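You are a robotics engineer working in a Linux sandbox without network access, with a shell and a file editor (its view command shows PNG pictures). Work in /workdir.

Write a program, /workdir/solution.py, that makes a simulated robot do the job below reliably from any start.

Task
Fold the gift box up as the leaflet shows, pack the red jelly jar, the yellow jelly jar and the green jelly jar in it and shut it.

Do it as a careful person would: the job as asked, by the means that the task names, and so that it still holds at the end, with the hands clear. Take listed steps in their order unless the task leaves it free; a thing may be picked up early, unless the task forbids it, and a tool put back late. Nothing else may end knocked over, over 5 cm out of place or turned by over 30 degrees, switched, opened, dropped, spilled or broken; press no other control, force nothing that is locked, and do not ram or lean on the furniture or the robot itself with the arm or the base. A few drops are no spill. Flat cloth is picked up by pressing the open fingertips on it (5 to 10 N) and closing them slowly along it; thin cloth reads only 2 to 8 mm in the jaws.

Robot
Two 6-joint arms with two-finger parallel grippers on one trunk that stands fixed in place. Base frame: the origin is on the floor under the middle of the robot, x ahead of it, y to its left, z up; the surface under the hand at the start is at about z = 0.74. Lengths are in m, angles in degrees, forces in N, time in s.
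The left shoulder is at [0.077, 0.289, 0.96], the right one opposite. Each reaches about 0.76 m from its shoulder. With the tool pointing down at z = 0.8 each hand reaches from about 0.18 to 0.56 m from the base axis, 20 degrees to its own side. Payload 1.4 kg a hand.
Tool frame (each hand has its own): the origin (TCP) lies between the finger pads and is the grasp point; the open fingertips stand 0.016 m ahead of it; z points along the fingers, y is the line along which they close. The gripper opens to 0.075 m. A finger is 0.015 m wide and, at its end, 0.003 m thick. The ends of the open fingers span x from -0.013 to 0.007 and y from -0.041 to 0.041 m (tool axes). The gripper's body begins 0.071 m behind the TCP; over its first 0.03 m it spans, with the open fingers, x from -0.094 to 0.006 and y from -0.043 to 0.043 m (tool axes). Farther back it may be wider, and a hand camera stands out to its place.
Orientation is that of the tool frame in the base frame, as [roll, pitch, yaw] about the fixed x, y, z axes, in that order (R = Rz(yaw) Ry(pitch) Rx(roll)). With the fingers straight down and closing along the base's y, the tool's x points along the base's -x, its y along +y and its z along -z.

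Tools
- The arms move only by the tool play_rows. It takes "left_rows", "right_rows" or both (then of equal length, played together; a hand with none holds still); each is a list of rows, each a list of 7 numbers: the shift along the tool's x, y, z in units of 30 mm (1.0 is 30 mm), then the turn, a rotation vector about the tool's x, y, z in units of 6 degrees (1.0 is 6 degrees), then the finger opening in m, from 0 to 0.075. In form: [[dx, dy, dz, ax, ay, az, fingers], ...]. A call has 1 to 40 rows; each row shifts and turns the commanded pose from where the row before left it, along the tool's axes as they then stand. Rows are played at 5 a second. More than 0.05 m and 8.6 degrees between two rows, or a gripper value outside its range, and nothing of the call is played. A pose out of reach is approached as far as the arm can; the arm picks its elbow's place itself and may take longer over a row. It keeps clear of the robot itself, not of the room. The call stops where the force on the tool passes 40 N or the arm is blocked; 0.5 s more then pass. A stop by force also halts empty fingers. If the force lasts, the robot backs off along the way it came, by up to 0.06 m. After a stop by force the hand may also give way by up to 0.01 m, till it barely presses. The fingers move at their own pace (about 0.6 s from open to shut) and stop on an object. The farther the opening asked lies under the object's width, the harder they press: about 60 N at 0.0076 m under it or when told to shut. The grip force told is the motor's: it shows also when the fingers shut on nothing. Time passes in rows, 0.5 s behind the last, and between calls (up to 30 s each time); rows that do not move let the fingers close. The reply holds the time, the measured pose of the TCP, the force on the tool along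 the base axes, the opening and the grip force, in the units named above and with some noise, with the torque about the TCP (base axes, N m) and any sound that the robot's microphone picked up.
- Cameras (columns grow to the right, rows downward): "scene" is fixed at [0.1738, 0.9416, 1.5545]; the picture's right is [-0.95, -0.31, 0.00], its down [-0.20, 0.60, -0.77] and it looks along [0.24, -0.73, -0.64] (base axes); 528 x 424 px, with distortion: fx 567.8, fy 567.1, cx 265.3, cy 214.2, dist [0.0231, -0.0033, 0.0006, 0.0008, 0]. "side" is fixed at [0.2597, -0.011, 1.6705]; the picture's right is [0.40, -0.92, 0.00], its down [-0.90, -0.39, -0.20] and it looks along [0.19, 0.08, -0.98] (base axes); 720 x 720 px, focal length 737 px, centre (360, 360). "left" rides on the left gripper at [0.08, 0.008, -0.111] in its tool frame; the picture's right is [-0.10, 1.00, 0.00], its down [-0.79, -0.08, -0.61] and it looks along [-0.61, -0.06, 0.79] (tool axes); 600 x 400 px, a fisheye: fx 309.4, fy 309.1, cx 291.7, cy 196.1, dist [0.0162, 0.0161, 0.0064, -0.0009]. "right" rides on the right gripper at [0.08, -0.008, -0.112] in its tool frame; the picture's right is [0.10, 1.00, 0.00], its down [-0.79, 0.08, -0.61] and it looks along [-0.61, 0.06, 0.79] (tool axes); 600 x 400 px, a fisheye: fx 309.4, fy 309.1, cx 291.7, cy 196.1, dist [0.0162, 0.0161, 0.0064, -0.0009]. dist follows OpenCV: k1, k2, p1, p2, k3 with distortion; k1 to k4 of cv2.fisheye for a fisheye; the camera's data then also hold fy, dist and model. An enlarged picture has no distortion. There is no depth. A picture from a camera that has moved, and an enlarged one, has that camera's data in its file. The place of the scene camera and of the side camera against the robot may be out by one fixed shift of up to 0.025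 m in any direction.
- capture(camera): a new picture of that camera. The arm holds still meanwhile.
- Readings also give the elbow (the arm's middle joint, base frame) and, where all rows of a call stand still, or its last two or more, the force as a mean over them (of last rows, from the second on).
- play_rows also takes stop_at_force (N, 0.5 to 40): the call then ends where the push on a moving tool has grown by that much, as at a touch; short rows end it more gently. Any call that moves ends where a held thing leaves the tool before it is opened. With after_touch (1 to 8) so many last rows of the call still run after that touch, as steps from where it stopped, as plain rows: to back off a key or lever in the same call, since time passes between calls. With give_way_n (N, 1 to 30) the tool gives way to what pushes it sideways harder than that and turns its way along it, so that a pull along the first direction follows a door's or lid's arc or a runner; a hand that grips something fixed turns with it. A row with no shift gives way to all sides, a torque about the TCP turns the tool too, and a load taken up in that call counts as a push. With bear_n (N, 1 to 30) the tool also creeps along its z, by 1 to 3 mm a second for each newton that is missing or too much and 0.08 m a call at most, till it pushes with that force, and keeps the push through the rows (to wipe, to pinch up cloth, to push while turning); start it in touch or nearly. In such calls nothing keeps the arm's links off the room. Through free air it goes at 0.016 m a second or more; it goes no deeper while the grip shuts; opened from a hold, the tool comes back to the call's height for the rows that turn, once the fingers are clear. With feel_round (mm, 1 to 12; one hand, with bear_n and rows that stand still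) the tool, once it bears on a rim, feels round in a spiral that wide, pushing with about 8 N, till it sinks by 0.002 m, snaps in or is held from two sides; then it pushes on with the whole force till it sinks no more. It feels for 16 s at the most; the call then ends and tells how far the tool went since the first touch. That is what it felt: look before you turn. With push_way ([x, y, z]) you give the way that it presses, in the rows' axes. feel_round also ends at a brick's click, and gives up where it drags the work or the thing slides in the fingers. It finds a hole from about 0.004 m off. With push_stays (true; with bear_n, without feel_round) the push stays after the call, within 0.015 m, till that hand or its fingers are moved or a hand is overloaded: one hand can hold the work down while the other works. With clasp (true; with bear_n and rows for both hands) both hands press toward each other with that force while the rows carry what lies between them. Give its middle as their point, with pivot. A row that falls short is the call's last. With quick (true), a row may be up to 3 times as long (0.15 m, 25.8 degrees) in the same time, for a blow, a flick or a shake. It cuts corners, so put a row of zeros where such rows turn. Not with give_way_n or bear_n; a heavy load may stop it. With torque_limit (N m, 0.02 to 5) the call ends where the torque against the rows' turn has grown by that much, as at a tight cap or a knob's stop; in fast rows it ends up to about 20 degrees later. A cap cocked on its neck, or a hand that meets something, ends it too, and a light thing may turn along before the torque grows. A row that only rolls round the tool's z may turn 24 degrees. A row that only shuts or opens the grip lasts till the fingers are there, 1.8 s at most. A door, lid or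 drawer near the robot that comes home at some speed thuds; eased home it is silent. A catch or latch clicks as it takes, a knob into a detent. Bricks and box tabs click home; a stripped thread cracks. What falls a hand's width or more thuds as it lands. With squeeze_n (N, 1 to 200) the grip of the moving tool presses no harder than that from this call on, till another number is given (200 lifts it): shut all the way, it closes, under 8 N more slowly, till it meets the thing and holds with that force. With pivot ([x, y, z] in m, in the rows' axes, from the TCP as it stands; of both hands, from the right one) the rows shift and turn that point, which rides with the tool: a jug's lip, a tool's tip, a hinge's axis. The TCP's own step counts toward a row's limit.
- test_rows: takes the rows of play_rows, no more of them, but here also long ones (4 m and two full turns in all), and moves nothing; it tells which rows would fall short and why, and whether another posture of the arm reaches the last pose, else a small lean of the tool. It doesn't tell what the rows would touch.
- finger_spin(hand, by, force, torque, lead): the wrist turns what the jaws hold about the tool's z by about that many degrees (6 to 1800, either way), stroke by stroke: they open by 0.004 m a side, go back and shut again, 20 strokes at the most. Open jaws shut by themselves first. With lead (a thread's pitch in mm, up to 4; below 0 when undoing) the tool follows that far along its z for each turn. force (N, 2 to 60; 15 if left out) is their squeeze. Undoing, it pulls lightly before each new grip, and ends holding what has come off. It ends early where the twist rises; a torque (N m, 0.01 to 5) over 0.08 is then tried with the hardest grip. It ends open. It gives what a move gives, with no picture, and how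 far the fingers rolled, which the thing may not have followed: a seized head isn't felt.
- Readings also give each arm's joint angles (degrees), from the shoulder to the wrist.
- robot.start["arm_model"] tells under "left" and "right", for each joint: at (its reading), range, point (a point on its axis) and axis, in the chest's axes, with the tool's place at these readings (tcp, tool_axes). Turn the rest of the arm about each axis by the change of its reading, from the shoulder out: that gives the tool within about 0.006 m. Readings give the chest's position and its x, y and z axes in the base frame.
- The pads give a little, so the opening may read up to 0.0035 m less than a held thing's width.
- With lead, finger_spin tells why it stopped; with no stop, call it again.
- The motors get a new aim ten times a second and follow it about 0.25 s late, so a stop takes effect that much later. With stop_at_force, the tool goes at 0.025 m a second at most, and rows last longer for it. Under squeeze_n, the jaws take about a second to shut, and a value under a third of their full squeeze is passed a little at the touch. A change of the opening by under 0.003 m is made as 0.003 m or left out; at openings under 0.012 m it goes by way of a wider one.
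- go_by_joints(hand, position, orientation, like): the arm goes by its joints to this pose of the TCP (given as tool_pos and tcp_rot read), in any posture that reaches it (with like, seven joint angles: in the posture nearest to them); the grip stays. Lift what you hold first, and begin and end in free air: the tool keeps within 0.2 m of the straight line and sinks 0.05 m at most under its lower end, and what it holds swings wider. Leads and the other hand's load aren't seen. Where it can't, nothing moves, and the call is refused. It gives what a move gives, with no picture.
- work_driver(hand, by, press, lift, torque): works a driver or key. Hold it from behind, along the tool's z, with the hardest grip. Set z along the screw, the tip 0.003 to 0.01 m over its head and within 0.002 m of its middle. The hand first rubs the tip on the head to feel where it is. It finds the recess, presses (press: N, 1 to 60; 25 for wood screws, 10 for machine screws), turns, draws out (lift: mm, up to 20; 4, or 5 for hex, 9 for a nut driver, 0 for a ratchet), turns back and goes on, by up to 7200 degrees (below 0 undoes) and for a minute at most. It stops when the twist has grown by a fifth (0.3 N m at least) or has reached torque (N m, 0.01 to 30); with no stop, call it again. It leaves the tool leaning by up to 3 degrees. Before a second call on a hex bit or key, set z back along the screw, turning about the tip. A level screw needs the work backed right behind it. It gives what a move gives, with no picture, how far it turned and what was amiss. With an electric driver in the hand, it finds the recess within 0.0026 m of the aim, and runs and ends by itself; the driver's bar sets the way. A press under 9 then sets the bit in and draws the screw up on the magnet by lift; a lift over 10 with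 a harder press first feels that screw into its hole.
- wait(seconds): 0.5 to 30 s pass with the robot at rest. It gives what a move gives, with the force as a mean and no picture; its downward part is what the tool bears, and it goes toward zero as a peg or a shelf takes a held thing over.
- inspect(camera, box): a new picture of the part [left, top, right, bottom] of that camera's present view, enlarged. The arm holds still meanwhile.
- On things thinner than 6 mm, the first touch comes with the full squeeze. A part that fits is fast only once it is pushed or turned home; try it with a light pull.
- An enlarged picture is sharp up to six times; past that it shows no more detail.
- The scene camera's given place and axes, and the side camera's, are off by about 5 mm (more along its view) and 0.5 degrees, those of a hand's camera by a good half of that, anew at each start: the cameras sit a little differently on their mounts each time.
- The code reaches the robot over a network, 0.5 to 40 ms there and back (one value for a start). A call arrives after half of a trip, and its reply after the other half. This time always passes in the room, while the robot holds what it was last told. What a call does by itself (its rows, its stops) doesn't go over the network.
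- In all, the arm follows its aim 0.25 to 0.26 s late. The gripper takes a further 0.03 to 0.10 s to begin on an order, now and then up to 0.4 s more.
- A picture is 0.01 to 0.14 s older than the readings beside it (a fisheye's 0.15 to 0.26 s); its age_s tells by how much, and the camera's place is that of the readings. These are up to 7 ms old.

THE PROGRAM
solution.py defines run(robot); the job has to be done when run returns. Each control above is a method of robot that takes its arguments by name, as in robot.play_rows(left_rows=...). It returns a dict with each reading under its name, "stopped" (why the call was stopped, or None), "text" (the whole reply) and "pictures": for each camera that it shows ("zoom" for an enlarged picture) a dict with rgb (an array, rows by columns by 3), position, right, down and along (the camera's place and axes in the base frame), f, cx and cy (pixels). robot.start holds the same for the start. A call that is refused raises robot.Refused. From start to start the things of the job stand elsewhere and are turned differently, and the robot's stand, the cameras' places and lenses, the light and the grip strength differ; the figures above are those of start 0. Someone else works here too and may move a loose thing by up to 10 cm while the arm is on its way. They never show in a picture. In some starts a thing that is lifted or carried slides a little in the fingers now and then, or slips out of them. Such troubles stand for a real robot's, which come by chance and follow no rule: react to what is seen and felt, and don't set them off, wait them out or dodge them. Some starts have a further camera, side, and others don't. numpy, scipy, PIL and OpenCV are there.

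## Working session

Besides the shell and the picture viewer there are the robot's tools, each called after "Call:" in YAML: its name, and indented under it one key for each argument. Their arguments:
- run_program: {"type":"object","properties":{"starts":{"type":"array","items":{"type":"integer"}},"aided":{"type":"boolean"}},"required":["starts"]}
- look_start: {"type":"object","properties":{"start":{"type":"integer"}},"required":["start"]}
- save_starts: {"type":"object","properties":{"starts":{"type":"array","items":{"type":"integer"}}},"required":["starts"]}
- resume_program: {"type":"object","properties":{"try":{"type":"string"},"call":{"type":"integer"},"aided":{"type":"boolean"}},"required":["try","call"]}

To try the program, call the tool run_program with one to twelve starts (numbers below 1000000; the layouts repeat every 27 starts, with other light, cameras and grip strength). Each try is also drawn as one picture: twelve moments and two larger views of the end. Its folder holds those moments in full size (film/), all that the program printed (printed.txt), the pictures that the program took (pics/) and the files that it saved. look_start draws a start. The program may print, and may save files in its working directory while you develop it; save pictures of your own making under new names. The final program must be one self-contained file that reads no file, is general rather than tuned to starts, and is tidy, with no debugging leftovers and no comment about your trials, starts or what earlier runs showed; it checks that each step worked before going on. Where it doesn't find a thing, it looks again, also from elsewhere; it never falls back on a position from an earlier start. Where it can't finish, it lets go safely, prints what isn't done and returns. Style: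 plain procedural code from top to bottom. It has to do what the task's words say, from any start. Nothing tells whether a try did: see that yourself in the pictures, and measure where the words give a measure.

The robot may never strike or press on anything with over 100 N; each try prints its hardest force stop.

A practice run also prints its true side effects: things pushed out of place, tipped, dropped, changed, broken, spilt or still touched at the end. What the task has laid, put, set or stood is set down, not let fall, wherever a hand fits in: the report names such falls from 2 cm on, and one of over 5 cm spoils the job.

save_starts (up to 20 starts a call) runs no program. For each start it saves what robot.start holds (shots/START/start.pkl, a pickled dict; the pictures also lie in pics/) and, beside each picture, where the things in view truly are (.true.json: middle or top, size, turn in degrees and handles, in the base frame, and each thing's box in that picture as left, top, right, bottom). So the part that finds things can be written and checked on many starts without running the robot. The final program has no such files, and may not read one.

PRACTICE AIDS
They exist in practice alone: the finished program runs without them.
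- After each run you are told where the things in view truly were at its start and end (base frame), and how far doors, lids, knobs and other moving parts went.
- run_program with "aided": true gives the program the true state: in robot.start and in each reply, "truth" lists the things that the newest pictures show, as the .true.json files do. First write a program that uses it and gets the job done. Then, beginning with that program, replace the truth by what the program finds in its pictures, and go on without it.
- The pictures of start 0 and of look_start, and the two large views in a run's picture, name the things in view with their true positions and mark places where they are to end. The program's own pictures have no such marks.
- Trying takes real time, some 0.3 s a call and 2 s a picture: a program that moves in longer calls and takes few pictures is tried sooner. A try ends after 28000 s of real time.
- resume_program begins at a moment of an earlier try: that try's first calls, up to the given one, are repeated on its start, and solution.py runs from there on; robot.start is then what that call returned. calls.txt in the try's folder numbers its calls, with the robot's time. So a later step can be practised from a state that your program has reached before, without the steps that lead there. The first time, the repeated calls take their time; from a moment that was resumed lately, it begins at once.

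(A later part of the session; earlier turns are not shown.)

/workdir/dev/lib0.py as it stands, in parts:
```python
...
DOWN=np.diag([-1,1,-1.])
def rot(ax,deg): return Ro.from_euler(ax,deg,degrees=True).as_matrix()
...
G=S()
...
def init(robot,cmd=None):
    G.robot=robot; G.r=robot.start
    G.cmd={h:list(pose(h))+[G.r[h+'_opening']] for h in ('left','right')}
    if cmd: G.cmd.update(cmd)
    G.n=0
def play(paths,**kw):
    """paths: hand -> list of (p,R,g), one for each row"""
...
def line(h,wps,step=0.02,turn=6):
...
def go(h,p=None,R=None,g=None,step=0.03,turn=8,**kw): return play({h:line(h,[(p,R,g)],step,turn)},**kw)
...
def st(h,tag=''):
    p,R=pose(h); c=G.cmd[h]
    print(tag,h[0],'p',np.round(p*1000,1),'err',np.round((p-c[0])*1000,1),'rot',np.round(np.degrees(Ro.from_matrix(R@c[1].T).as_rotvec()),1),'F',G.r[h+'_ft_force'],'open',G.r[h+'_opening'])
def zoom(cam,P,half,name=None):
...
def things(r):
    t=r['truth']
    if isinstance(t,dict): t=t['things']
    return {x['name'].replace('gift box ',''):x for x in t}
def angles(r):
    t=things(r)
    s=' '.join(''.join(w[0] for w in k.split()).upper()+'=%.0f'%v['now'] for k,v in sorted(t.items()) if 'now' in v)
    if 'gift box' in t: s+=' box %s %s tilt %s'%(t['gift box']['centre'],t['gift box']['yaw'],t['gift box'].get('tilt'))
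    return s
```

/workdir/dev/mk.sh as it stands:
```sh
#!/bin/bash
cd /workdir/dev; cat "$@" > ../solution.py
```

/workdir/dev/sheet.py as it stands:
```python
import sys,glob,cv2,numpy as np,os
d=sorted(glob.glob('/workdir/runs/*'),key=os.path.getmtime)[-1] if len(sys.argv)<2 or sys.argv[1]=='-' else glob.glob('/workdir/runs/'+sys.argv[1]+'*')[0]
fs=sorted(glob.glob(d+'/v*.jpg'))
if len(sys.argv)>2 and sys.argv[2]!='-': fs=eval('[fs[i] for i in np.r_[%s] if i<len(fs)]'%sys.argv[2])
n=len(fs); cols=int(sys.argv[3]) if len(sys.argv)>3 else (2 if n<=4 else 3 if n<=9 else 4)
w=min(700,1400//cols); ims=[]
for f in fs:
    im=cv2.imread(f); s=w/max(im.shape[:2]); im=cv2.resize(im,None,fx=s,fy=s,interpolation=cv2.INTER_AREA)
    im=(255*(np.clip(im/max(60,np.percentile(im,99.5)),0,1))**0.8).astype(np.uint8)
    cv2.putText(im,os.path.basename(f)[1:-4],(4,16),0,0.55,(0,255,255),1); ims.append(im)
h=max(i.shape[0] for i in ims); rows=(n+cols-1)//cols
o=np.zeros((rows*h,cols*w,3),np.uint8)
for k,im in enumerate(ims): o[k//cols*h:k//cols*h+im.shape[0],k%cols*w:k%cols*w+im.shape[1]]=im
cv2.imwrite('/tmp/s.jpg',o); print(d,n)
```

Call:
run_program:
  starts: [7]

```text
start 7: the program ran to its end; ended at 12 s after 13 calls; force stops 0; side effects: none; picture: runs/008_start7/film.png
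truly, at the start (base frame, m): gift box middle [0.503, 0.073, 0.741], turned 0.0 degrees; red jelly jar middle [0.437, -0.158, 0.761], turned -177.0 degrees; gift box inside top [0.503, 0.077, 0.742], turned 0.0 degrees; yellow jelly jar middle [0.372, -0.193, 0.761], turned -75.0 degrees; green jelly jar middle [0.565, -0.156, 0.761], turned 11.0 degrees; gift box left inner wall middle [0.321, 0.073, 0.741], turned to -0.0 degrees (shut 90.0, open 0.0); gift box left wall top middle [0.352, 0.073, 0.741], turned to -0.0 degrees (shut 90.0, open 0.0); gift box left outer wall middle [0.383, 0.073, 0.741], turned to 0.0 degrees (shut 90.0, open 0.0); gift box left back ear middle [0.393, 0.151, 0.741], turned to -0.0 degrees (shut 90.0, open 0.0); gift box left front ear middle [0.392, -0.005, 0.741], turned to -0.0 degrees (shut 90.0, open 0.0); gift box left lid wing middle [0.4, 0.233, 0.741], turned to -0.0 degrees (shut 90.0, open 0.0); gift box front wall middle [0.503, -0.007, 0.741], turned to -0.0 degrees (shut 90.0, open 0.0); gift box back wall middle [0.503, 0.153, 0.741], turned to 0.0 degrees (shut 90.0, open 0.0); gift box lid middle [0.504, 0.232, 0.741], turned to -0.0 degrees (shut 90.0, open 0.0); gift box tuck flap middle [0.504, 0.307, 0.741], turned to 0.0 degrees (shut 90.0, open 0.0); gift box right front ear middle [0.614, -0.006, 0.741], turned to -0.0 degrees (shut 90.0, open 0.0)
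truly, at the end (base frame, m): gift box middle [0.503, 0.073, 0.741], turned 0.0 degrees; red jelly jar middle [0.437, -0.158, 0.761], turned -177.0 degrees; gift box inside top [0.503, 0.077, 0.742], turned 0.0 degrees; yellow jelly jar middle [0.372, -0.193, 0.761], turned -75.0 degrees; green jelly jar middle [0.565, -0.156, 0.761], turned 11.0 degrees; gift box right front ear middle [0.614, -0.006, 0.741], turned to -0.0 degrees (shut 90.0, open 0.0); leaflet middle [0.825, -0.067, 0.873], turned -89.0 degrees; gift box front wall middle [0.503, -0.007, 0.741], turned to -0.0 degrees (shut 90.0, open 0.0); gift box right outer wall middle [0.623, 0.072, 0.741], turned to 0.0 degrees (shut 90.0, open 0.0); gift box right wall top middle [0.655, 0.072, 0.741], turned to -0.0 degrees (shut 90.0, open 0.0); gift box right inner wall middle [0.685, 0.072, 0.741], turned to -0.0 degrees (shut 90.0, open 0.0); gift box left front ear middle [0.392, -0.005, 0.741], turned to -0.0 degrees (shut 90.0, open 0.0); gift box left lid wing middle [0.4, 0.233, 0.741], turned to -0.0 degrees (shut 90.0, open 0.0); gift box right back ear middle [0.614, 0.151, 0.741], turned to -0.0 degrees (shut 90.0, open 0.0); gift box back wall middle [0.503, 0.153, 0.741], turned to 0.0 degrees (shut 90.0, open 0.0); gift box left outer wall middle [0.383, 0.073, 0.741], turned to 0.0 degrees (shut 90.0, open 0.0)
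truly, parts that move: gift box left inner wall turns from 90 (shut) to 0 (open) degrees: -0 at the start, -0 to -0 on the way, -0 at the end; gift box left wall top turns from 90 (shut) to 0 (open) degrees: -0 at the start, -0 to -0 on the way, -0 at the end; gift box left outer wall turns from 90 (shut) to 0 (open) degrees: 0 at the start, 0 to 0 on the way, 0 at the end; gift box left back ear turns from 90 (shut) to 0 (open) degrees: -0 at the start, -0 to -0 on the way, -0 at the end; gift box left front ear turns from 90 (shut) to 0 (open) degrees: -0 at the start, -0 to -0 on the way, -0 at the end; gift box left lid wing turns from 90 (shut) to 0 (open) degrees: -0 at the start, -0 to -0 on the way, -0 at the end; gift box front wall turns from 90 (shut) to 0 (open) degrees: -0 at the start, -0 to -0 on the way, -0 at the end; gift box back wall turns from 90 (shut) to 0 (open) degrees: 0 at the start, 0 to 0 on the way, 0 at the end
 r p [ 599.4 -100.6  999.7] err [-0.6 -0.6 -0.3] rot [ 0.2  0.5 -0.3] F [-0.6, -0.6, 1.4] open 0.0749
 r p [ 600.4 -100.2 1000.8] err [ 0.4 -0.2  0.8] rot [ 0.1  0.  -0.2] F [-0.5, 0.2, 0.1] open 0.0
 r p [ 600.3  -99.8 1000.6] err [0.3 0.2 0.6] rot [0.3 0.3 0.2] F [0.5, -0.1, 0.8] open 0.0
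```

```bash
cd /workdir; d=$(ls -d runs/* | tail -1); cd $d; python3 -c "
import cv2,numpy as np
a=np.hstack([cv2.imread(n+'.png')[:, 60:-60] for n in ['yo','xc']]);cv2.imwrite('/tmp/a.png',a)
a=np.hstack([cv2.imread(n+'2.png')[600:, 280:-280] for n in ['yo','yc','xc']]);cv2.imwrite('/tmp/b.png',a)"
```

```text
(no output)
```

View /tmp/a.png

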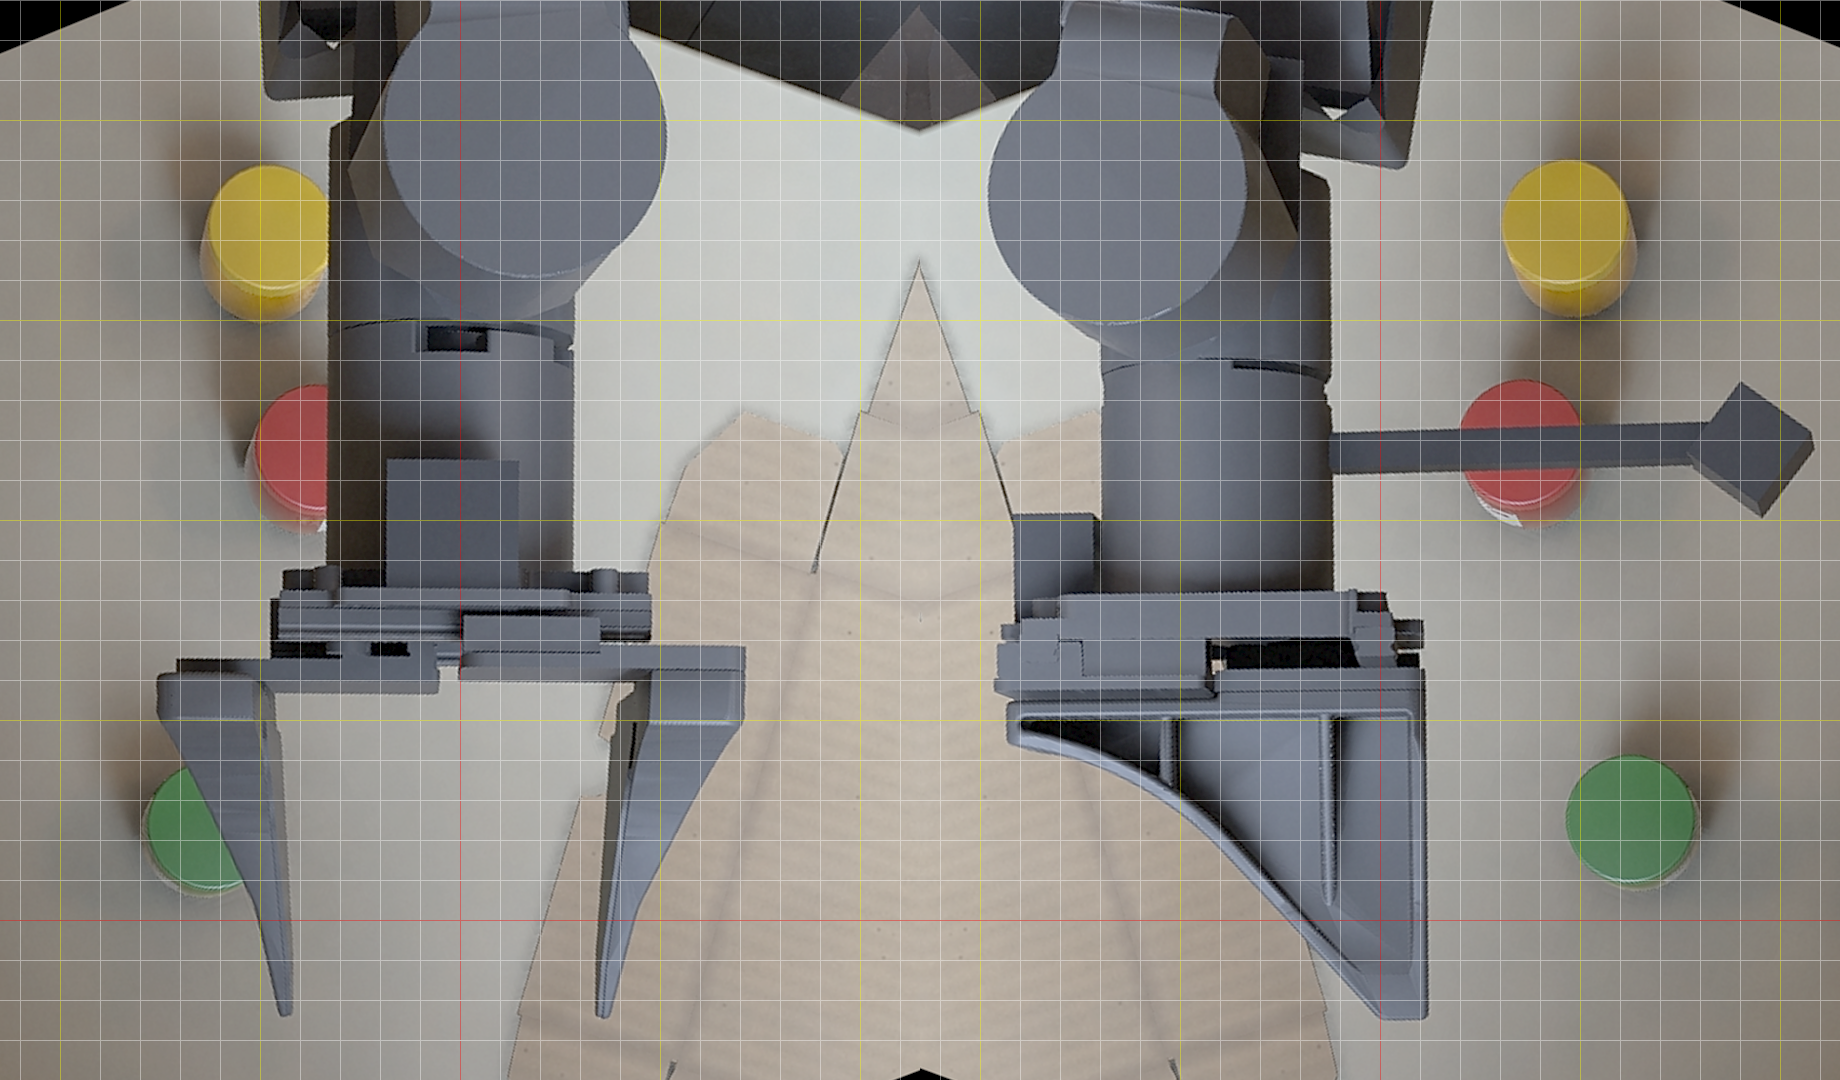

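View /tmp/b.png

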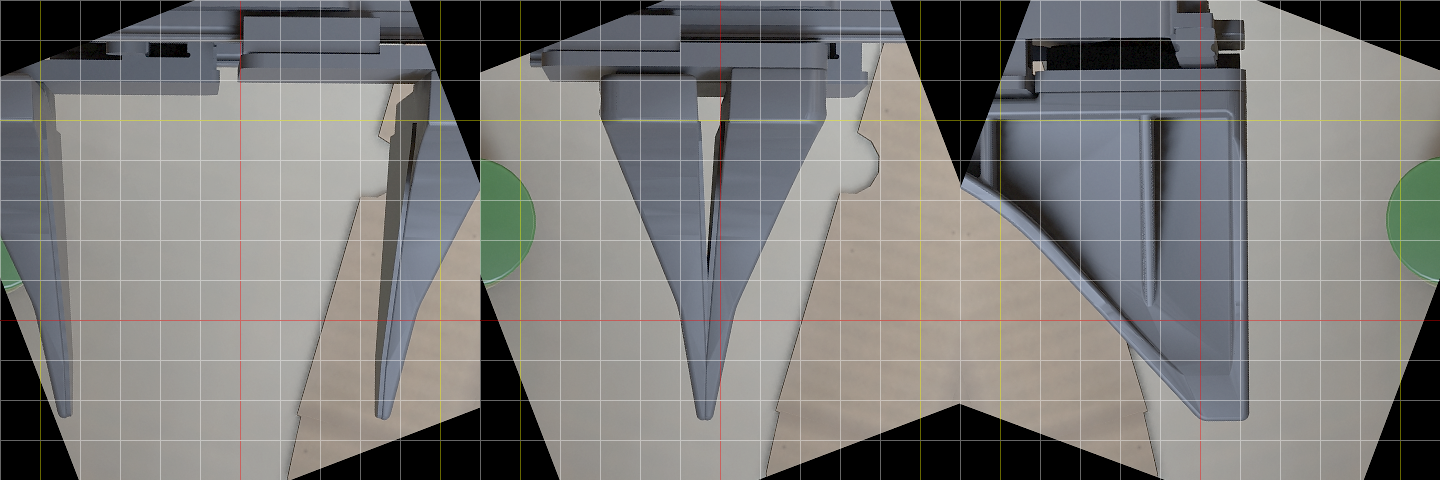

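```bash
cd /workdir; cat > dev/e3.py <<'E'
def run(robot):
    init(robot)
    t=things(robot.start); b=t['gift box']; c=np.array(b['centre']); c[2]=0.74; Rb=rot('z',b['yaw'])
    W=lambda x,y,z=0: c+Rb@np.array([x,y,z])/1000
    tip=np.array([0,0,0.016])
    def A(tag,pic=None):
        r=zoom('side',W(0,-50,20),0.13,pic); print(tag,angles(r))
    Rl=rot('x',25)@rot('z',0)@DOWN
    Rl=rot('x',30)@DOWN
    Rl=rot('x',30).T@DOWN
    Rr=rot('z',b['yaw']+180)@DOWN
    play({'left':line('left',[(W(-60,35,40)-Rl@tip,Rl,0.0)]),'right':line('right',[(W(40,-122,30)-Rr@tip,Rr,0.0)])})
    go('left',W(-60,35,-8)-Rl@tip,step=0.005); st('left')
    go('right',W(40,-122,-2)-Rr@tip,step=0.005); st('right')
    go('right',W(40,-98,-1)-Rr@tip,step=0.003); st('right'); A('pre','pre')
    for a in (5,10,15,20,25,30):
        r=58+2-13
        go('right',W(40,-51-r*np.cos(np.radians(a)),60*np.sin(np.radians(a)))-Rr@tip,step=0.002); st('right'); A(a,'a%d'%a if a%10==0 else None)
    go('right',W(40,-125,30)-Rr@tip,step=0.005); A('rel','rel')
    robot.wait(seconds=10); A('rel')
E
dev/mk.sh lib0.py e3.py
```

```text
(no output)
```

Call:
run_program:
  starts: [19]
  aided: true

```text
start 19: the program ran to its end; ended at 30 s after 21 calls; force stops 0; side effects: gift is still touched; picture: runs/009_start19/film.png
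truly, at the start (base frame, m): gift box middle [0.478, 0.036, 0.741], turned -84.0 degrees; red jelly jar middle [0.467, -0.251, 0.761], turned 82.0 degrees; gift box inside top [0.482, 0.036, 0.742], turned -84.0 degrees; yellow jelly jar middle [0.615, -0.329, 0.761], turned 88.0 degrees; green jelly jar middle [0.62, -0.232, 0.761], turned -156.0 degrees; gift box front wall middle [0.399, 0.027, 0.741], turned to 0.0 degrees (shut 90.0, open 0.0); gift box left front ear middle [0.389, 0.138, 0.741], turned to -0.0 degrees (shut 90.0, open 0.0); gift box right inner wall middle [0.497, -0.145, 0.741], turned to -0.0 degrees (shut 90.0, open 0.0); gift box right front ear middle [0.411, -0.083, 0.741], turned to -0.0 degrees (shut 90.0, open 0.0); gift box right wall top middle [0.493, -0.115, 0.741], turned to -0.0 degrees (shut 90.0, open 0.0); gift box right outer wall middle [0.49, -0.084, 0.741], turned to -0.0 degrees (shut 90.0, open 0.0); gift box left outer wall middle [0.466, 0.155, 0.741], turned to -0.0 degrees (shut 90.0, open 0.0); gift box left wall top middle [0.462, 0.186, 0.741], turned to -0.0 degrees (shut 90.0, open 0.0); gift box left inner wall middle [0.459, 0.216, 0.741], turned to -0.0 degrees (shut 90.0, open 0.0); gift box right back ear middle [0.567, -0.066, 0.741], turned to 0.0 degrees (shut 90.0, open 0.0); gift box back wall middle [0.558, 0.044, 0.741], turned to -0.0 degrees (shut 90.0, open 0.0)
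truly, at the end (base frame, m): gift box middle [0.479, 0.033, 0.741], turned -84.0 degrees; red jelly jar middle [0.467, -0.251, 0.761], turned 82.0 degrees; gift box inside top [0.483, 0.033, 0.742], turned -84.0 degrees; yellow jelly jar middle [0.615, -0.329, 0.761], turned 88.0 degrees; green jelly jar middle [0.62, -0.232, 0.761], turned -156.0 degrees; gift box left outer wall middle [0.465, 0.152, 0.741], turned to 0.0 degrees (shut 90.0, open 0.0); gift box left back ear middle [0.544, 0.151, 0.741], turned to 0.0 degrees (shut 90.0, open 0.0); gift box front wall middle [0.399, 0.024, 0.741], turned to 0.9 degrees (shut 90.0, open 0.0); gift box back wall middle [0.558, 0.042, 0.741], turned to 0.0 degrees (shut 90.0, open 0.0); gift box left wall top middle [0.462, 0.183, 0.741], turned to -0.0 degrees (shut 90.0, open 0.0); gift box right front ear middle [0.413, -0.086, 0.741], turned to -0.0 degrees (shut 90.0, open 0.0); gift box left front ear middle [0.389, 0.134, 0.741], turned to 0.0 degrees (shut 90.0, open 0.0); gift box left inner wall middle [0.459, 0.214, 0.741], turned to -0.0 degrees (shut 90.0, open 0.0); gift box left lid wing middle [0.626, 0.154, 0.741], turned to 0.0 degrees (shut 90.0, open 0.0); gift box lid middle [0.637, 0.05, 0.741], turned to -0.0 degrees (shut 90.0, open 0.0); gift box right outer wall middle [0.492, -0.087, 0.741], turned to 0.0 degrees (shut 90.0, open 0.0)
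truly, parts that move: gift box front wall turns from 90 (shut) to 0 (open) degrees: 0 at the start, 0 to 0.9 on the way, 0.9 at the end; gift box left front ear turns from 90 (shut) to 0 (open) degrees: -0 at the start, -0 to -0 on the way, 0 at the end; gift box right inner wall turns from 90 (shut) to 0 (open) degrees: -0 at the start, -0 to -0 on the way, -0 at the end; gift box right front ear turns from 90 (shut) to 0 (open) degrees: -0 at the start, -0 to -0 on the way, -0 at the end; gift box right wall top turns from 90 (shut) to 0 (open) degrees: -0 at the start, -0 to -0 on the way, -0 at the end; gift box right outer wall turns from 90 (shut) to 0 (open) degrees: -0 at the start, -0 to 0.2 on the way, 0 at the end; gift box left outer wall turns from 90 (shut) to 0 (open) degrees: -0 at the start, -0 to -0 on the way, 0 at the end; gift box left wall top turns from 90 (shut) to 0 (open) degrees: -0 at the start, -0 to -0 on the way, -0 at the end
 l p [505.2 105.4 755.7] err [-1.3 -1.9  9.8] rot [-1.1  0.5  0.2] F [-1.2, 2.9, 10.2] open 0.0
 r p [360.1 -17.3 756.9] err [-0.7 -0.8  2.9] rot [-0.1  0.3 -0.2] F [-1.4, -0.5, 5.7] open 0.0
 r p [369.6 -18.2 757.4] err [-15.1  -4.2   2.4] rot [-0.9  3.5 -0.9] F [-4.9, -1.0, 4.8] open 0.0
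pre BW=0 FW=0 LBE=0 LFE=0 LIW=-0 LLW=0 LOW=0 LWT=-0 L=-0 RFE=-0 ROW=0 box [0.478, 0.034, 0.741] -84.0 tilt 0
 r p [376.1 -16.8 758.7] err [-8.8 -2.8 -2.5] rot [-0.7  2.  -0.5] F [-2.0, -0.4, -0.8] open 0.0
5 BW=0 FW=0 LBE=0 LFE=0 LIW=-0 LLW=0 LOW=0 LWT=-0 L=-0 RFE=-0 ROW=0 box [0.478, 0.034, 0.741] -84.0 tilt 0
 r p [380.4 -16.2 763.8] err [-5.  -2.2 -2.6] rot [-0.3  1.2 -0.3] F [0.4, -0.5, -1.0] open 0.0
10 BW=0 FW=1 LBE=0 LFE=0 LIW=-0 LLW=0 LOW=0 LWT=-0 L=-0 RFE=-0 ROW=0 box [0.479, 0.033, 0.741] -84.0 tilt 0
 r p [384.6 -13.8 770.1] err [-1.7  0.1 -1.4] rot [ 0.2  0.5 -0.2] F [0.0, -0.4, 0.3] open 0.0
15 BW=0 FW=1 LBE=0 LFE=0 LIW=-0 LLW=0 LOW=0 LWT=-0 L=-0 RFE=-0 ROW=0 box [0.479, 0.033, 0.741] -84.0 tilt 0
 r p [385.7 -13.1 775.5] err [-1.8  0.6 -1. ] rot [ 0.3  0.4 -0.2] F [-0.1, 0.1, -0.3] open 0.0
20 BW=0 FW=1 LBE=0 LFE=0 LIW=-0 LLW=0 LOW=0 LWT=-0 L=-0 RFE=-0 ROW=0 box [0.479, 0.033, 0.741] -84.0 tilt 0
 r p [387.5 -12.8 779.6] err [-1.6  0.8 -1.8] rot [ 0.2  0.5 -0.2] F [0.3, 0.2, -0.1] open 0.0
25 BW=0 FW=1 LBE=0 LFE=0 LIW=-0 LLW=0 LOW=0 LWT=-0 L=-0 RFE=-0 ROW=0 box [0.479, 0.033, 0.741] -84.0 tilt 0
 r p [389.5 -12.  783.3] err [-1.5  1.4 -2.7] rot [ 0.3  0.4 -0.2] F [0.1, 0.8, -0.7] open 0.0
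30 BW=0 FW=1 LBE=0 LFE=0 LIW=-0 LLW=0 LOW=0 LWT=-0 L=-0 RFE=-0 ROW=0 box [0.479, 0.033, 0.741] -84.0 tilt 0
rel BW=0 FW=1 LBE=0 LFE=0 LIW=-0 LLW=0 LOW=0 LWT=-0 L=-0 RFE=-0 ROW=0 box [0.479, 0.033, 0.741] -84.0 tilt 0
rel BW=0 FW=1 LBE=0 LFE=0 LIW=-0 LLW=0 LOW=0 LWT=-0 L=-0 RFE=-0 ROW=0 box [0.479, 0.033, 0.741] -84.0 tilt 0
```

```bash
cd /workdir; python3 dev/sheet.py
```

```text
/workdir/runs/009_start19 5
```

View /tmp/s.jpg

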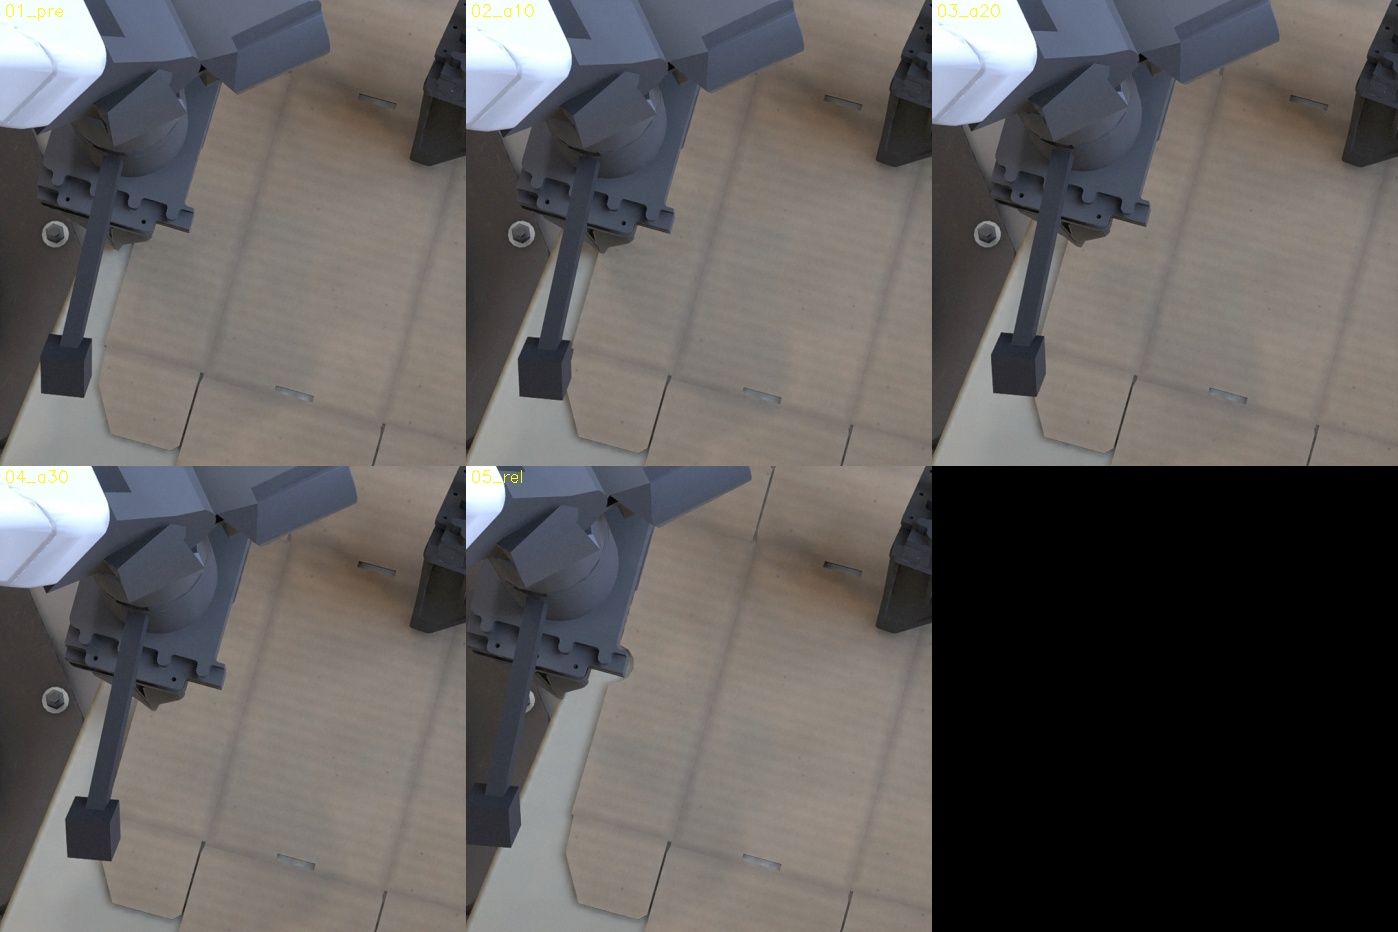

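```bash
cd /workdir; cat > dev/e3.py <<'E'
def run(robot):
    init(robot)
    t=things(robot.start); b=t['gift box']; c=np.array(b['centre']); c[2]=0.74; Rb=rot('z',b['yaw'])
    W=lambda x,y,z=0: c+Rb@np.array([x,y,z])/1000
    tip=np.array([0,0,0.016])
    def A(tag,pic=None):
        r=zoom('side',W(0,-50,20),0.13,pic); print(tag,angles(r))
    Rl=rot('x',-35)@DOWN
    Rr=rot('z',b['yaw']+180)@DOWN
    play({'left':line('left',[(W(0,40,40)-Rl@tip,Rl,0.0)]),'right':line('right',[(W(30,-118,30)-Rr@tip,Rr,0.0)])})
    go('left',W(0,40,-12)-Rl@tip,step=0.005); st('left')
    go('right',W(30,-118,-0.5)-Rr@tip,step=0.005); st('right')
    for y in range(-114,-85,4):
        go('right',W(30,y,0.5)-Rr@tip,step=0.003); st('right')
    A('pre','pre')
    for a in (2,4,6,8,10,15,20,25,30):
        r=58+2-20
        go('right',W(30,-51-r*np.cos(np.radians(a)),60*np.sin(np.radians(a)))-Rr@tip,step=0.002); st('right'); A(a,'a%d'%a if a%10==0 else None)
    go('right',W(30,-125,30)-Rr@tip,step=0.005); A('rel','rel')
    robot.wait(seconds=10); A('rel')
E
dev/mk.sh lib0.py e3.py
```

```text
(no output)
```

Call:
run_program:
  starts: [19]
  aided: true

```text
start 19: the program ran to its end; ended at 38 s after 34 calls; force stops 0; side effects: gift is still touched; picture: runs/010_start19/film.png
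truly, at the start (base frame, m): gift box middle [0.478, 0.036, 0.741], turned -84.0 degrees; red jelly jar middle [0.467, -0.251, 0.761], turned 82.0 degrees; gift box inside top [0.482, 0.036, 0.742], turned -84.0 degrees; yellow jelly jar middle [0.615, -0.329, 0.761], turned 88.0 degrees; green jelly jar middle [0.62, -0.232, 0.761], turned -156.0 degrees; gift box front wall middle [0.399, 0.027, 0.741], turned to 0.0 degrees (shut 90.0, open 0.0); gift box left front ear middle [0.389, 0.138, 0.741], turned to -0.0 degrees (shut 90.0, open 0.0); gift box right inner wall middle [0.497, -0.145, 0.741], turned to -0.0 degrees (shut 90.0, open 0.0); gift box right front ear middle [0.411, -0.083, 0.741], turned to -0.0 degrees (shut 90.0, open 0.0); gift box right wall top middle [0.493, -0.115, 0.741], turned to -0.0 degrees (shut 90.0, open 0.0); gift box right outer wall middle [0.49, -0.084, 0.741], turned to -0.0 degrees (shut 90.0, open 0.0); gift box left outer wall middle [0.466, 0.155, 0.741], turned to -0.0 degrees (shut 90.0, open 0.0); gift box left wall top middle [0.462, 0.186, 0.741], turned to -0.0 degrees (shut 90.0, open 0.0); gift box left inner wall middle [0.459, 0.216, 0.741], turned to -0.0 degrees (shut 90.0, open 0.0); gift box right back ear middle [0.567, -0.066, 0.741], turned to 0.0 degrees (shut 90.0, open 0.0); gift box back wall middle [0.558, 0.044, 0.741], turned to -0.0 degrees (shut 90.0, open 0.0)
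truly, at the end (base frame, m): gift box middle [0.482, 0.029, 0.741], turned -84.0 degrees; red jelly jar middle [0.467, -0.251, 0.761], turned 82.0 degrees; gift box inside top [0.486, 0.029, 0.742], turned -84.0 degrees; yellow jelly jar middle [0.615, -0.329, 0.761], turned 88.0 degrees; green jelly jar middle [0.62, -0.232, 0.761], turned -156.0 degrees; gift box back wall middle [0.562, 0.038, 0.741], turned to 0.0 degrees (shut 90.0, open 0.0); gift box front wall middle [0.403, 0.02, 0.741], turned to 0.7 degrees (shut 90.0, open 0.0); gift box left back ear middle [0.548, 0.147, 0.741], turned to 0.1 degrees (shut 90.0, open 0.0); gift box left outer wall middle [0.469, 0.148, 0.741], turned to 0.1 degrees (shut 90.0, open 0.0); gift box right front ear middle [0.417, -0.09, 0.741], turned to 0.0 degrees (shut 90.0, open 0.0); gift box lid middle [0.64, 0.047, 0.741], turned to -0.0 degrees (shut 90.0, open 0.0); gift box right back ear middle [0.573, -0.072, 0.741], turned to 0.0 degrees (shut 90.0, open 0.0); gift box right outer wall middle [0.496, -0.09, 0.741], turned to 0.0 degrees (shut 90.0, open 0.0); gift box left front ear middle [0.392, 0.13, 0.741], turned to 0.0 degrees (shut 90.0, open 0.0); gift box left wall top middle [0.465, 0.179, 0.741], turned to -0.0 degrees (shut 90.0, open 0.0); gift box left lid wing middle [0.63, 0.15, 0.741], turned to 0.0 degrees (shut 90.0, open 0.0)
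truly, parts that move: gift box front wall turns from 90 (shut) to 0 (open) degrees: 0 at the start, 0 to 3.9 on the way, 0.7 at the end; gift box left front ear turns from 90 (shut) to 0 (open) degrees: -0 at the start, -0 to -0 on the way, 0 at the end; gift box right inner wall turns from 90 (shut) to 0 (open) degrees: -0 at the start, -0 to -0 on the way, -0 at the end; gift box right front ear turns from 90 (shut) to 0 (open) degrees: -0 at the start, -0 to -0 on the way, 0 at the end; gift box right wall top turns from 90 (shut) to 0 (open) degrees: -0 at the start, -0 to -0 on the way, -0 at the end; gift box right outer wall turns from 90 (shut) to 0 (open) degrees: -0 at the start, -0 to -0 on the way, 0 at the end; gift box left outer wall turns from 90 (shut) to 0 (open) degrees: -0 at the start, -0 to 0.1 on the way, 0.1 at the end; gift box left wall top turns from 90 (shut) to 0 (open) degrees: -0 at the start, -0 to -0 on the way, -0 at the end
1.3] rot [-0.3  1.6 -0.6] F [-3.6, -0.9, 0.3] open 0.0
 r p [376.1  -6.7 757.7] err [-11.6  -3.    1.2] rot [-0.5  2.4 -0.8] F [-3.9, -2.2, 1.1] open 0.0
 r p [378.   -7.3 758.1] err [-13.6  -4.1   1.6] rot [-0.8  3.  -1. ] F [-3.3, 1.0, 2.9] open 0.0
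 r p [379.8  -8.2 758.1] err [-15.8  -5.4   1.6] rot [-1.   3.4 -1. ] F [-6.1, -2.3, -0.4] open 0.0
pre BW=0 FW=0 LBE=0 LFE=0 LLW=0 LOW=0 LWT=-0 L=-0 RBE=0 RFE=0 ROW=0 box [0.482, 0.029, 0.741] -84.0 tilt 0
 r p [379.1  -8.  758.2] err [-11.6  -4.7   0.1] rot [-0.7  2.9 -0.9] F [-1.8, 0.9, 2.4] open 0.0
2 BW=0 FW=-0 LBE=0 LFE=0 LLW=0 LOW=0 LWT=-0 L=-0 RBE=0 RFE=0 ROW=0 box [0.482, 0.029, 0.741] -84.0 tilt 0
 r p [379.1  -7.8 758.6] err [-11.6  -4.5  -1.6] rot [-0.7  2.8 -0.9] F [-1.0, 0.7, 0.1] open 0.0
4 BW=0 FW=0 LBE=0 LFE=0 LLW=0 LOW=0 LWT=-0 L=-0 RBE=0 RFE=0 ROW=0 box [0.482, 0.029, 0.741] -84.0 tilt 0
 r p [379.3  -7.8 759.1] err [-11.6  -4.5  -3.2] rot [-0.6  2.8 -0.8] F [-1.2, 1.2, -0.1] open 0.0
6 BW=0 FW=0 LBE=0 LFE=0 LLW=0 LOW=0 LWT=-0 L=-0 RBE=0 RFE=0 ROW=0 box [0.482, 0.029, 0.741] -84.0 tilt 0
 r p [379.4  -7.7 760.7] err [-11.6  -4.4  -3.7] rot [-0.7  2.7 -0.8] F [-2.3, 0.3, -1.4] open 0.0
8 BW=0 FW=2 LBE=0 LFE=0 LLW=0 LOW=0 LWT=-0 L=-0 RBE=0 RFE=0 ROW=0 box [0.482, 0.029, 0.741] -84.0 tilt 0
 r p [379.8  -7.9 763. ] err [-11.4  -4.6  -3.4] rot [-0.8  2.8 -0.8] F [-1.4, -0.3, -1.3] open 0.0
10 BW=0 FW=4 LBE=0 LFE=0 LLW=0 LOW=0 LWT=-0 L=-0 RBE=0 RFE=0 ROW=0 box [0.482, 0.029, 0.741] -84.0 tilt 0
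 r p [388.3  -4.1 768.7] err [-3.7 -0.9 -2.8] rot [-0.1  0.9 -0.2] F [-0.3, -0.1, -0.7] open 0.0
15 BW=0 FW=1 LBE=0 LFE=0 LLW=0 LOW=0 LWT=-0 L=-0 RBE=0 RFE=0 ROW=0 box [0.482, 0.029, 0.741] -84.0 tilt 0
 r p [391.9  -2.3 773.6] err [-1.1  0.8 -2.9] rot [ 0.3  0.4 -0.2] F [0.0, 0.6, -1.0] open 0.0
20 BW=0 FW=1 LBE=0 LFE=0 LLW=0 LOW=0 LWT=-0 L=-0 RBE=0 RFE=0 ROW=0 box [0.482, 0.029, 0.741] -84.0 tilt 0
 r p [392.9  -2.1 777.8] err [-1.5  0.9 -3.6] rot [ 0.4  0.3 -0.2] F [1.1, 0.7, -0.9] open 0.0
25 BW=0 FW=1 LBE=0 LFE=0 LLW=0 LOW=0 LWT=-0 L=-0 RBE=0 RFE=0 ROW=0 box [0.482, 0.029, 0.741] -84.0 tilt 0
 r p [394.8  -1.8 783. ] err [-1.2  1.  -3. ] rot [ 0.4  0.3 -0.2] F [0.5, 0.8, -0.3] open 0.0
30 BW=0 FW=1 LBE=0 LFE=0 LLW=0 LOW=0 LWT=-0 L=-0 RBE=0 RFE=0 ROW=0 box [0.482, 0.029, 0.741] -84.0 tilt 0
rel BW=0 FW=1 LBE=0 LFE=0 LLW=0 LOW=0 LWT=-0 L=-0 RBE=0 RFE=0 ROW=0 box [0.482, 0.029, 0.741] -84.0 tilt 0
rel BW=0 FW=1 LBE=0 LFE=0 LLW=0 LOW=0 LWT=-0 L=-0 RBE=0 RFE=0 ROW=0 box [0.482, 0.029, 0.741] -84.0 tilt 0
```

```bash
cd /workdir; cat >> dev/lib0.py <<'E'
LOG=[]
_play=play
def play(paths,**kw):
    ok=_play(paths,**kw)
    LOG.append(({h:[np.copy(x) for x in G.cmd[h]] for h in G.cmd},{k:v for k,v in G.r.items() if k not in('pictures','text')}))
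    return ok
def savelog(): pickle.dump((G.robot.start.get('arm_model'),{k:v for k,v in G.robot.start.items() if k not in('pictures','text')},LOG),open('log.pkl','wb'))
E
cat > dev/e4.py <<'E'
def run(robot):
    init(robot)
    tip=np.array([0,0,0.016])
    go('left',[0.25,0.3,1.0])
    for P,R in [([0.36,-0.25,0.74],DOWN),([0.52,-0.25,0.74],rot('z',70)@DOWN),([0.45,-0.28,0.74],rot('x',35)@DOWN),([0.5,-0.28,0.74],rot('y',-35)@DOWN)]:
        P=np.array(P)-R@tip
        go('right',P+[0,0,0.05],R,0.0)
        for d in [(0,0,5),(0,0,0),(0,0,-5),(0,0,-10),(0,0,-15),(0,0,-20),(8,0,-20),(16,0,-20),(0,0,-20),(-16,0,-20),(0,0,-20),(0,8,-20),(0,16,-20),(0,-16,-20),(0,0,-20),(0,0,-10),(0,0,-5),(0,0,0),(0,0,5)]:
            play({'right':line('right',[(P+np.array(d)/1000,)],0.005)})
            play({'right':[tuple(G.cmd['right'])]*4})
        go('right',P+[0,0,0.05],R,0.0)
    savelog()
E
dev/mk.sh lib0.py e4.py
```

```text
(no output)
```

Call:
run_program:
  starts: [20]
  aided: true

```text
start 20: the program ran to its end; ended at 202 s after 161 calls; force stops 0; side effects: none; picture: runs/011_start20/film.png
truly, at the start (base frame, m): gift box middle [0.42, 0.295, 0.741], turned -139.0 degrees; red jelly jar middle [0.553, -0.087, 0.761], turned 157.0 degrees; gift box inside top [0.422, 0.292, 0.742], turned -139.0 degrees; yellow jelly jar middle [0.472, -0.104, 0.761], turned 60.0 degrees; green jelly jar middle [0.385, -0.138, 0.761], turned -92.0 degrees; gift box right outer wall middle [0.33, 0.216, 0.741], turned to -0.0 degrees (shut 90.0, open 0.0); gift box right wall top middle [0.306, 0.195, 0.741], turned to -0.0 degrees (shut 90.0, open 0.0); gift box right front ear middle [0.285, 0.281, 0.741], turned to -0.0 degrees (shut 90.0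, open 0.0); gift box right inner wall middle [0.283, 0.175, 0.741], turned to -0.0 degrees (shut 90.0, open 0.0); gift box right back ear middle [0.389, 0.163, 0.741], turned to -0.0 degrees (shut 90.0, open 0.0); gift box front wall middle [0.367, 0.355, 0.741], turned to -0.0 degrees (shut 90.0, open 0.0); gift box back wall middle [0.473, 0.235, 0.741], turned to -0.0 degrees (shut 90.0, open 0.0); gift box right lid wing middle [0.448, 0.106, 0.741], turned to -0.0 degrees (shut 90.0, open 0.0); gift box lid middle [0.525, 0.176, 0.741], turned to 0.0 degrees (shut 90.0, open 0.0); gift box left front ear middle [0.451, 0.427, 0.741], turned to -0.0 degrees (shut 90.0, open 0.0); gift box left outer wall middle [0.51, 0.374, 0.741], turned to -0.0 degrees (shut 90.0, open 0.0)
truly, at the end (base frame, m): gift box middle [0.42, 0.295, 0.741], turned -139.0 degrees; red jelly jar middle [0.553, -0.087, 0.761], turned 157.0 degrees; gift box inside top [0.422, 0.292, 0.742], turned -139.0 degrees; yellow jelly jar middle [0.472, -0.104, 0.761], turned 60.0 degrees; green jelly jar middle [0.385, -0.138, 0.761], turned -92.0 degrees; gift box right front ear middle [0.285, 0.281, 0.741], turned to -0.0 degrees (shut 90.0, open 0.0); gift box right outer wall middle [0.33, 0.216, 0.741], turned to -0.0 degrees (shut 90.0, open 0.0); gift box right wall top middle [0.306, 0.195, 0.741], turned to -0.0 degrees (shut 90.0, open 0.0); gift box right inner wall middle [0.283, 0.175, 0.741], turned to -0.0 degrees (shut 90.0, open 0.0); gift box front wall middle [0.367, 0.355, 0.741], turned to -0.0 degrees (shut 90.0, open 0.0); gift box right back ear middle [0.389, 0.163, 0.741], turned to -0.0 degrees (shut 90.0, open 0.0); gift box back wall middle [0.473, 0.235,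 0.741], turned to -0.0 degrees (shut 90.0, open 0.0); gift box left front ear middle [0.451, 0.427, 0.741], turned to -0.0 degrees (shut 90.0, open 0.0); gift box left outer wall middle [0.51, 0.374, 0.741], turned to -0.0 degrees (shut 90.0, open 0.0); gift box right lid wing middle [0.448, 0.106, 0.741], turned to -0.0 degrees (shut 90.0, open 0.0); gift box left wall top middle [0.533, 0.395, 0.741], turned to -0.0 degrees (shut 90.0, open 0.0)
truly, parts that move: gift box right outer wall turns from 90 (shut) to 0 (open) degrees: -0 at the start, -0 to -0 on the way, -0 at the end; gift box right wall top turns from 90 (shut) to 0 (open) degrees: -0 at the start, -0 to -0 on the way, -0 at the end; gift box right front ear turns from 90 (shut) to 0 (open) degrees: -0 at the start, -0 to -0 on the way, -0 at the end; gift box right inner wall turns from 90 (shut) to 0 (open) degrees: -0 at the start, -0 to -0 on the way, -0 at the end; gift box right back ear turns from 90 (shut) to 0 (open) degrees: -0 at the start, -0 to -0 on the way, -0 at the end; gift box front wall turns from 90 (shut) to 0 (open) degrees: -0 at the start, -0 to -0 on the way, -0 at the end; gift box back wall turns from 90 (shut) to 0 (open) degrees: -0 at the start, -0 to -0 on the way, -0 at the end; gift box right lid wing turns from 90 (shut) to 0 (open) degrees: -0 at the start, -0 to -0 on the way, -0 at the end
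```

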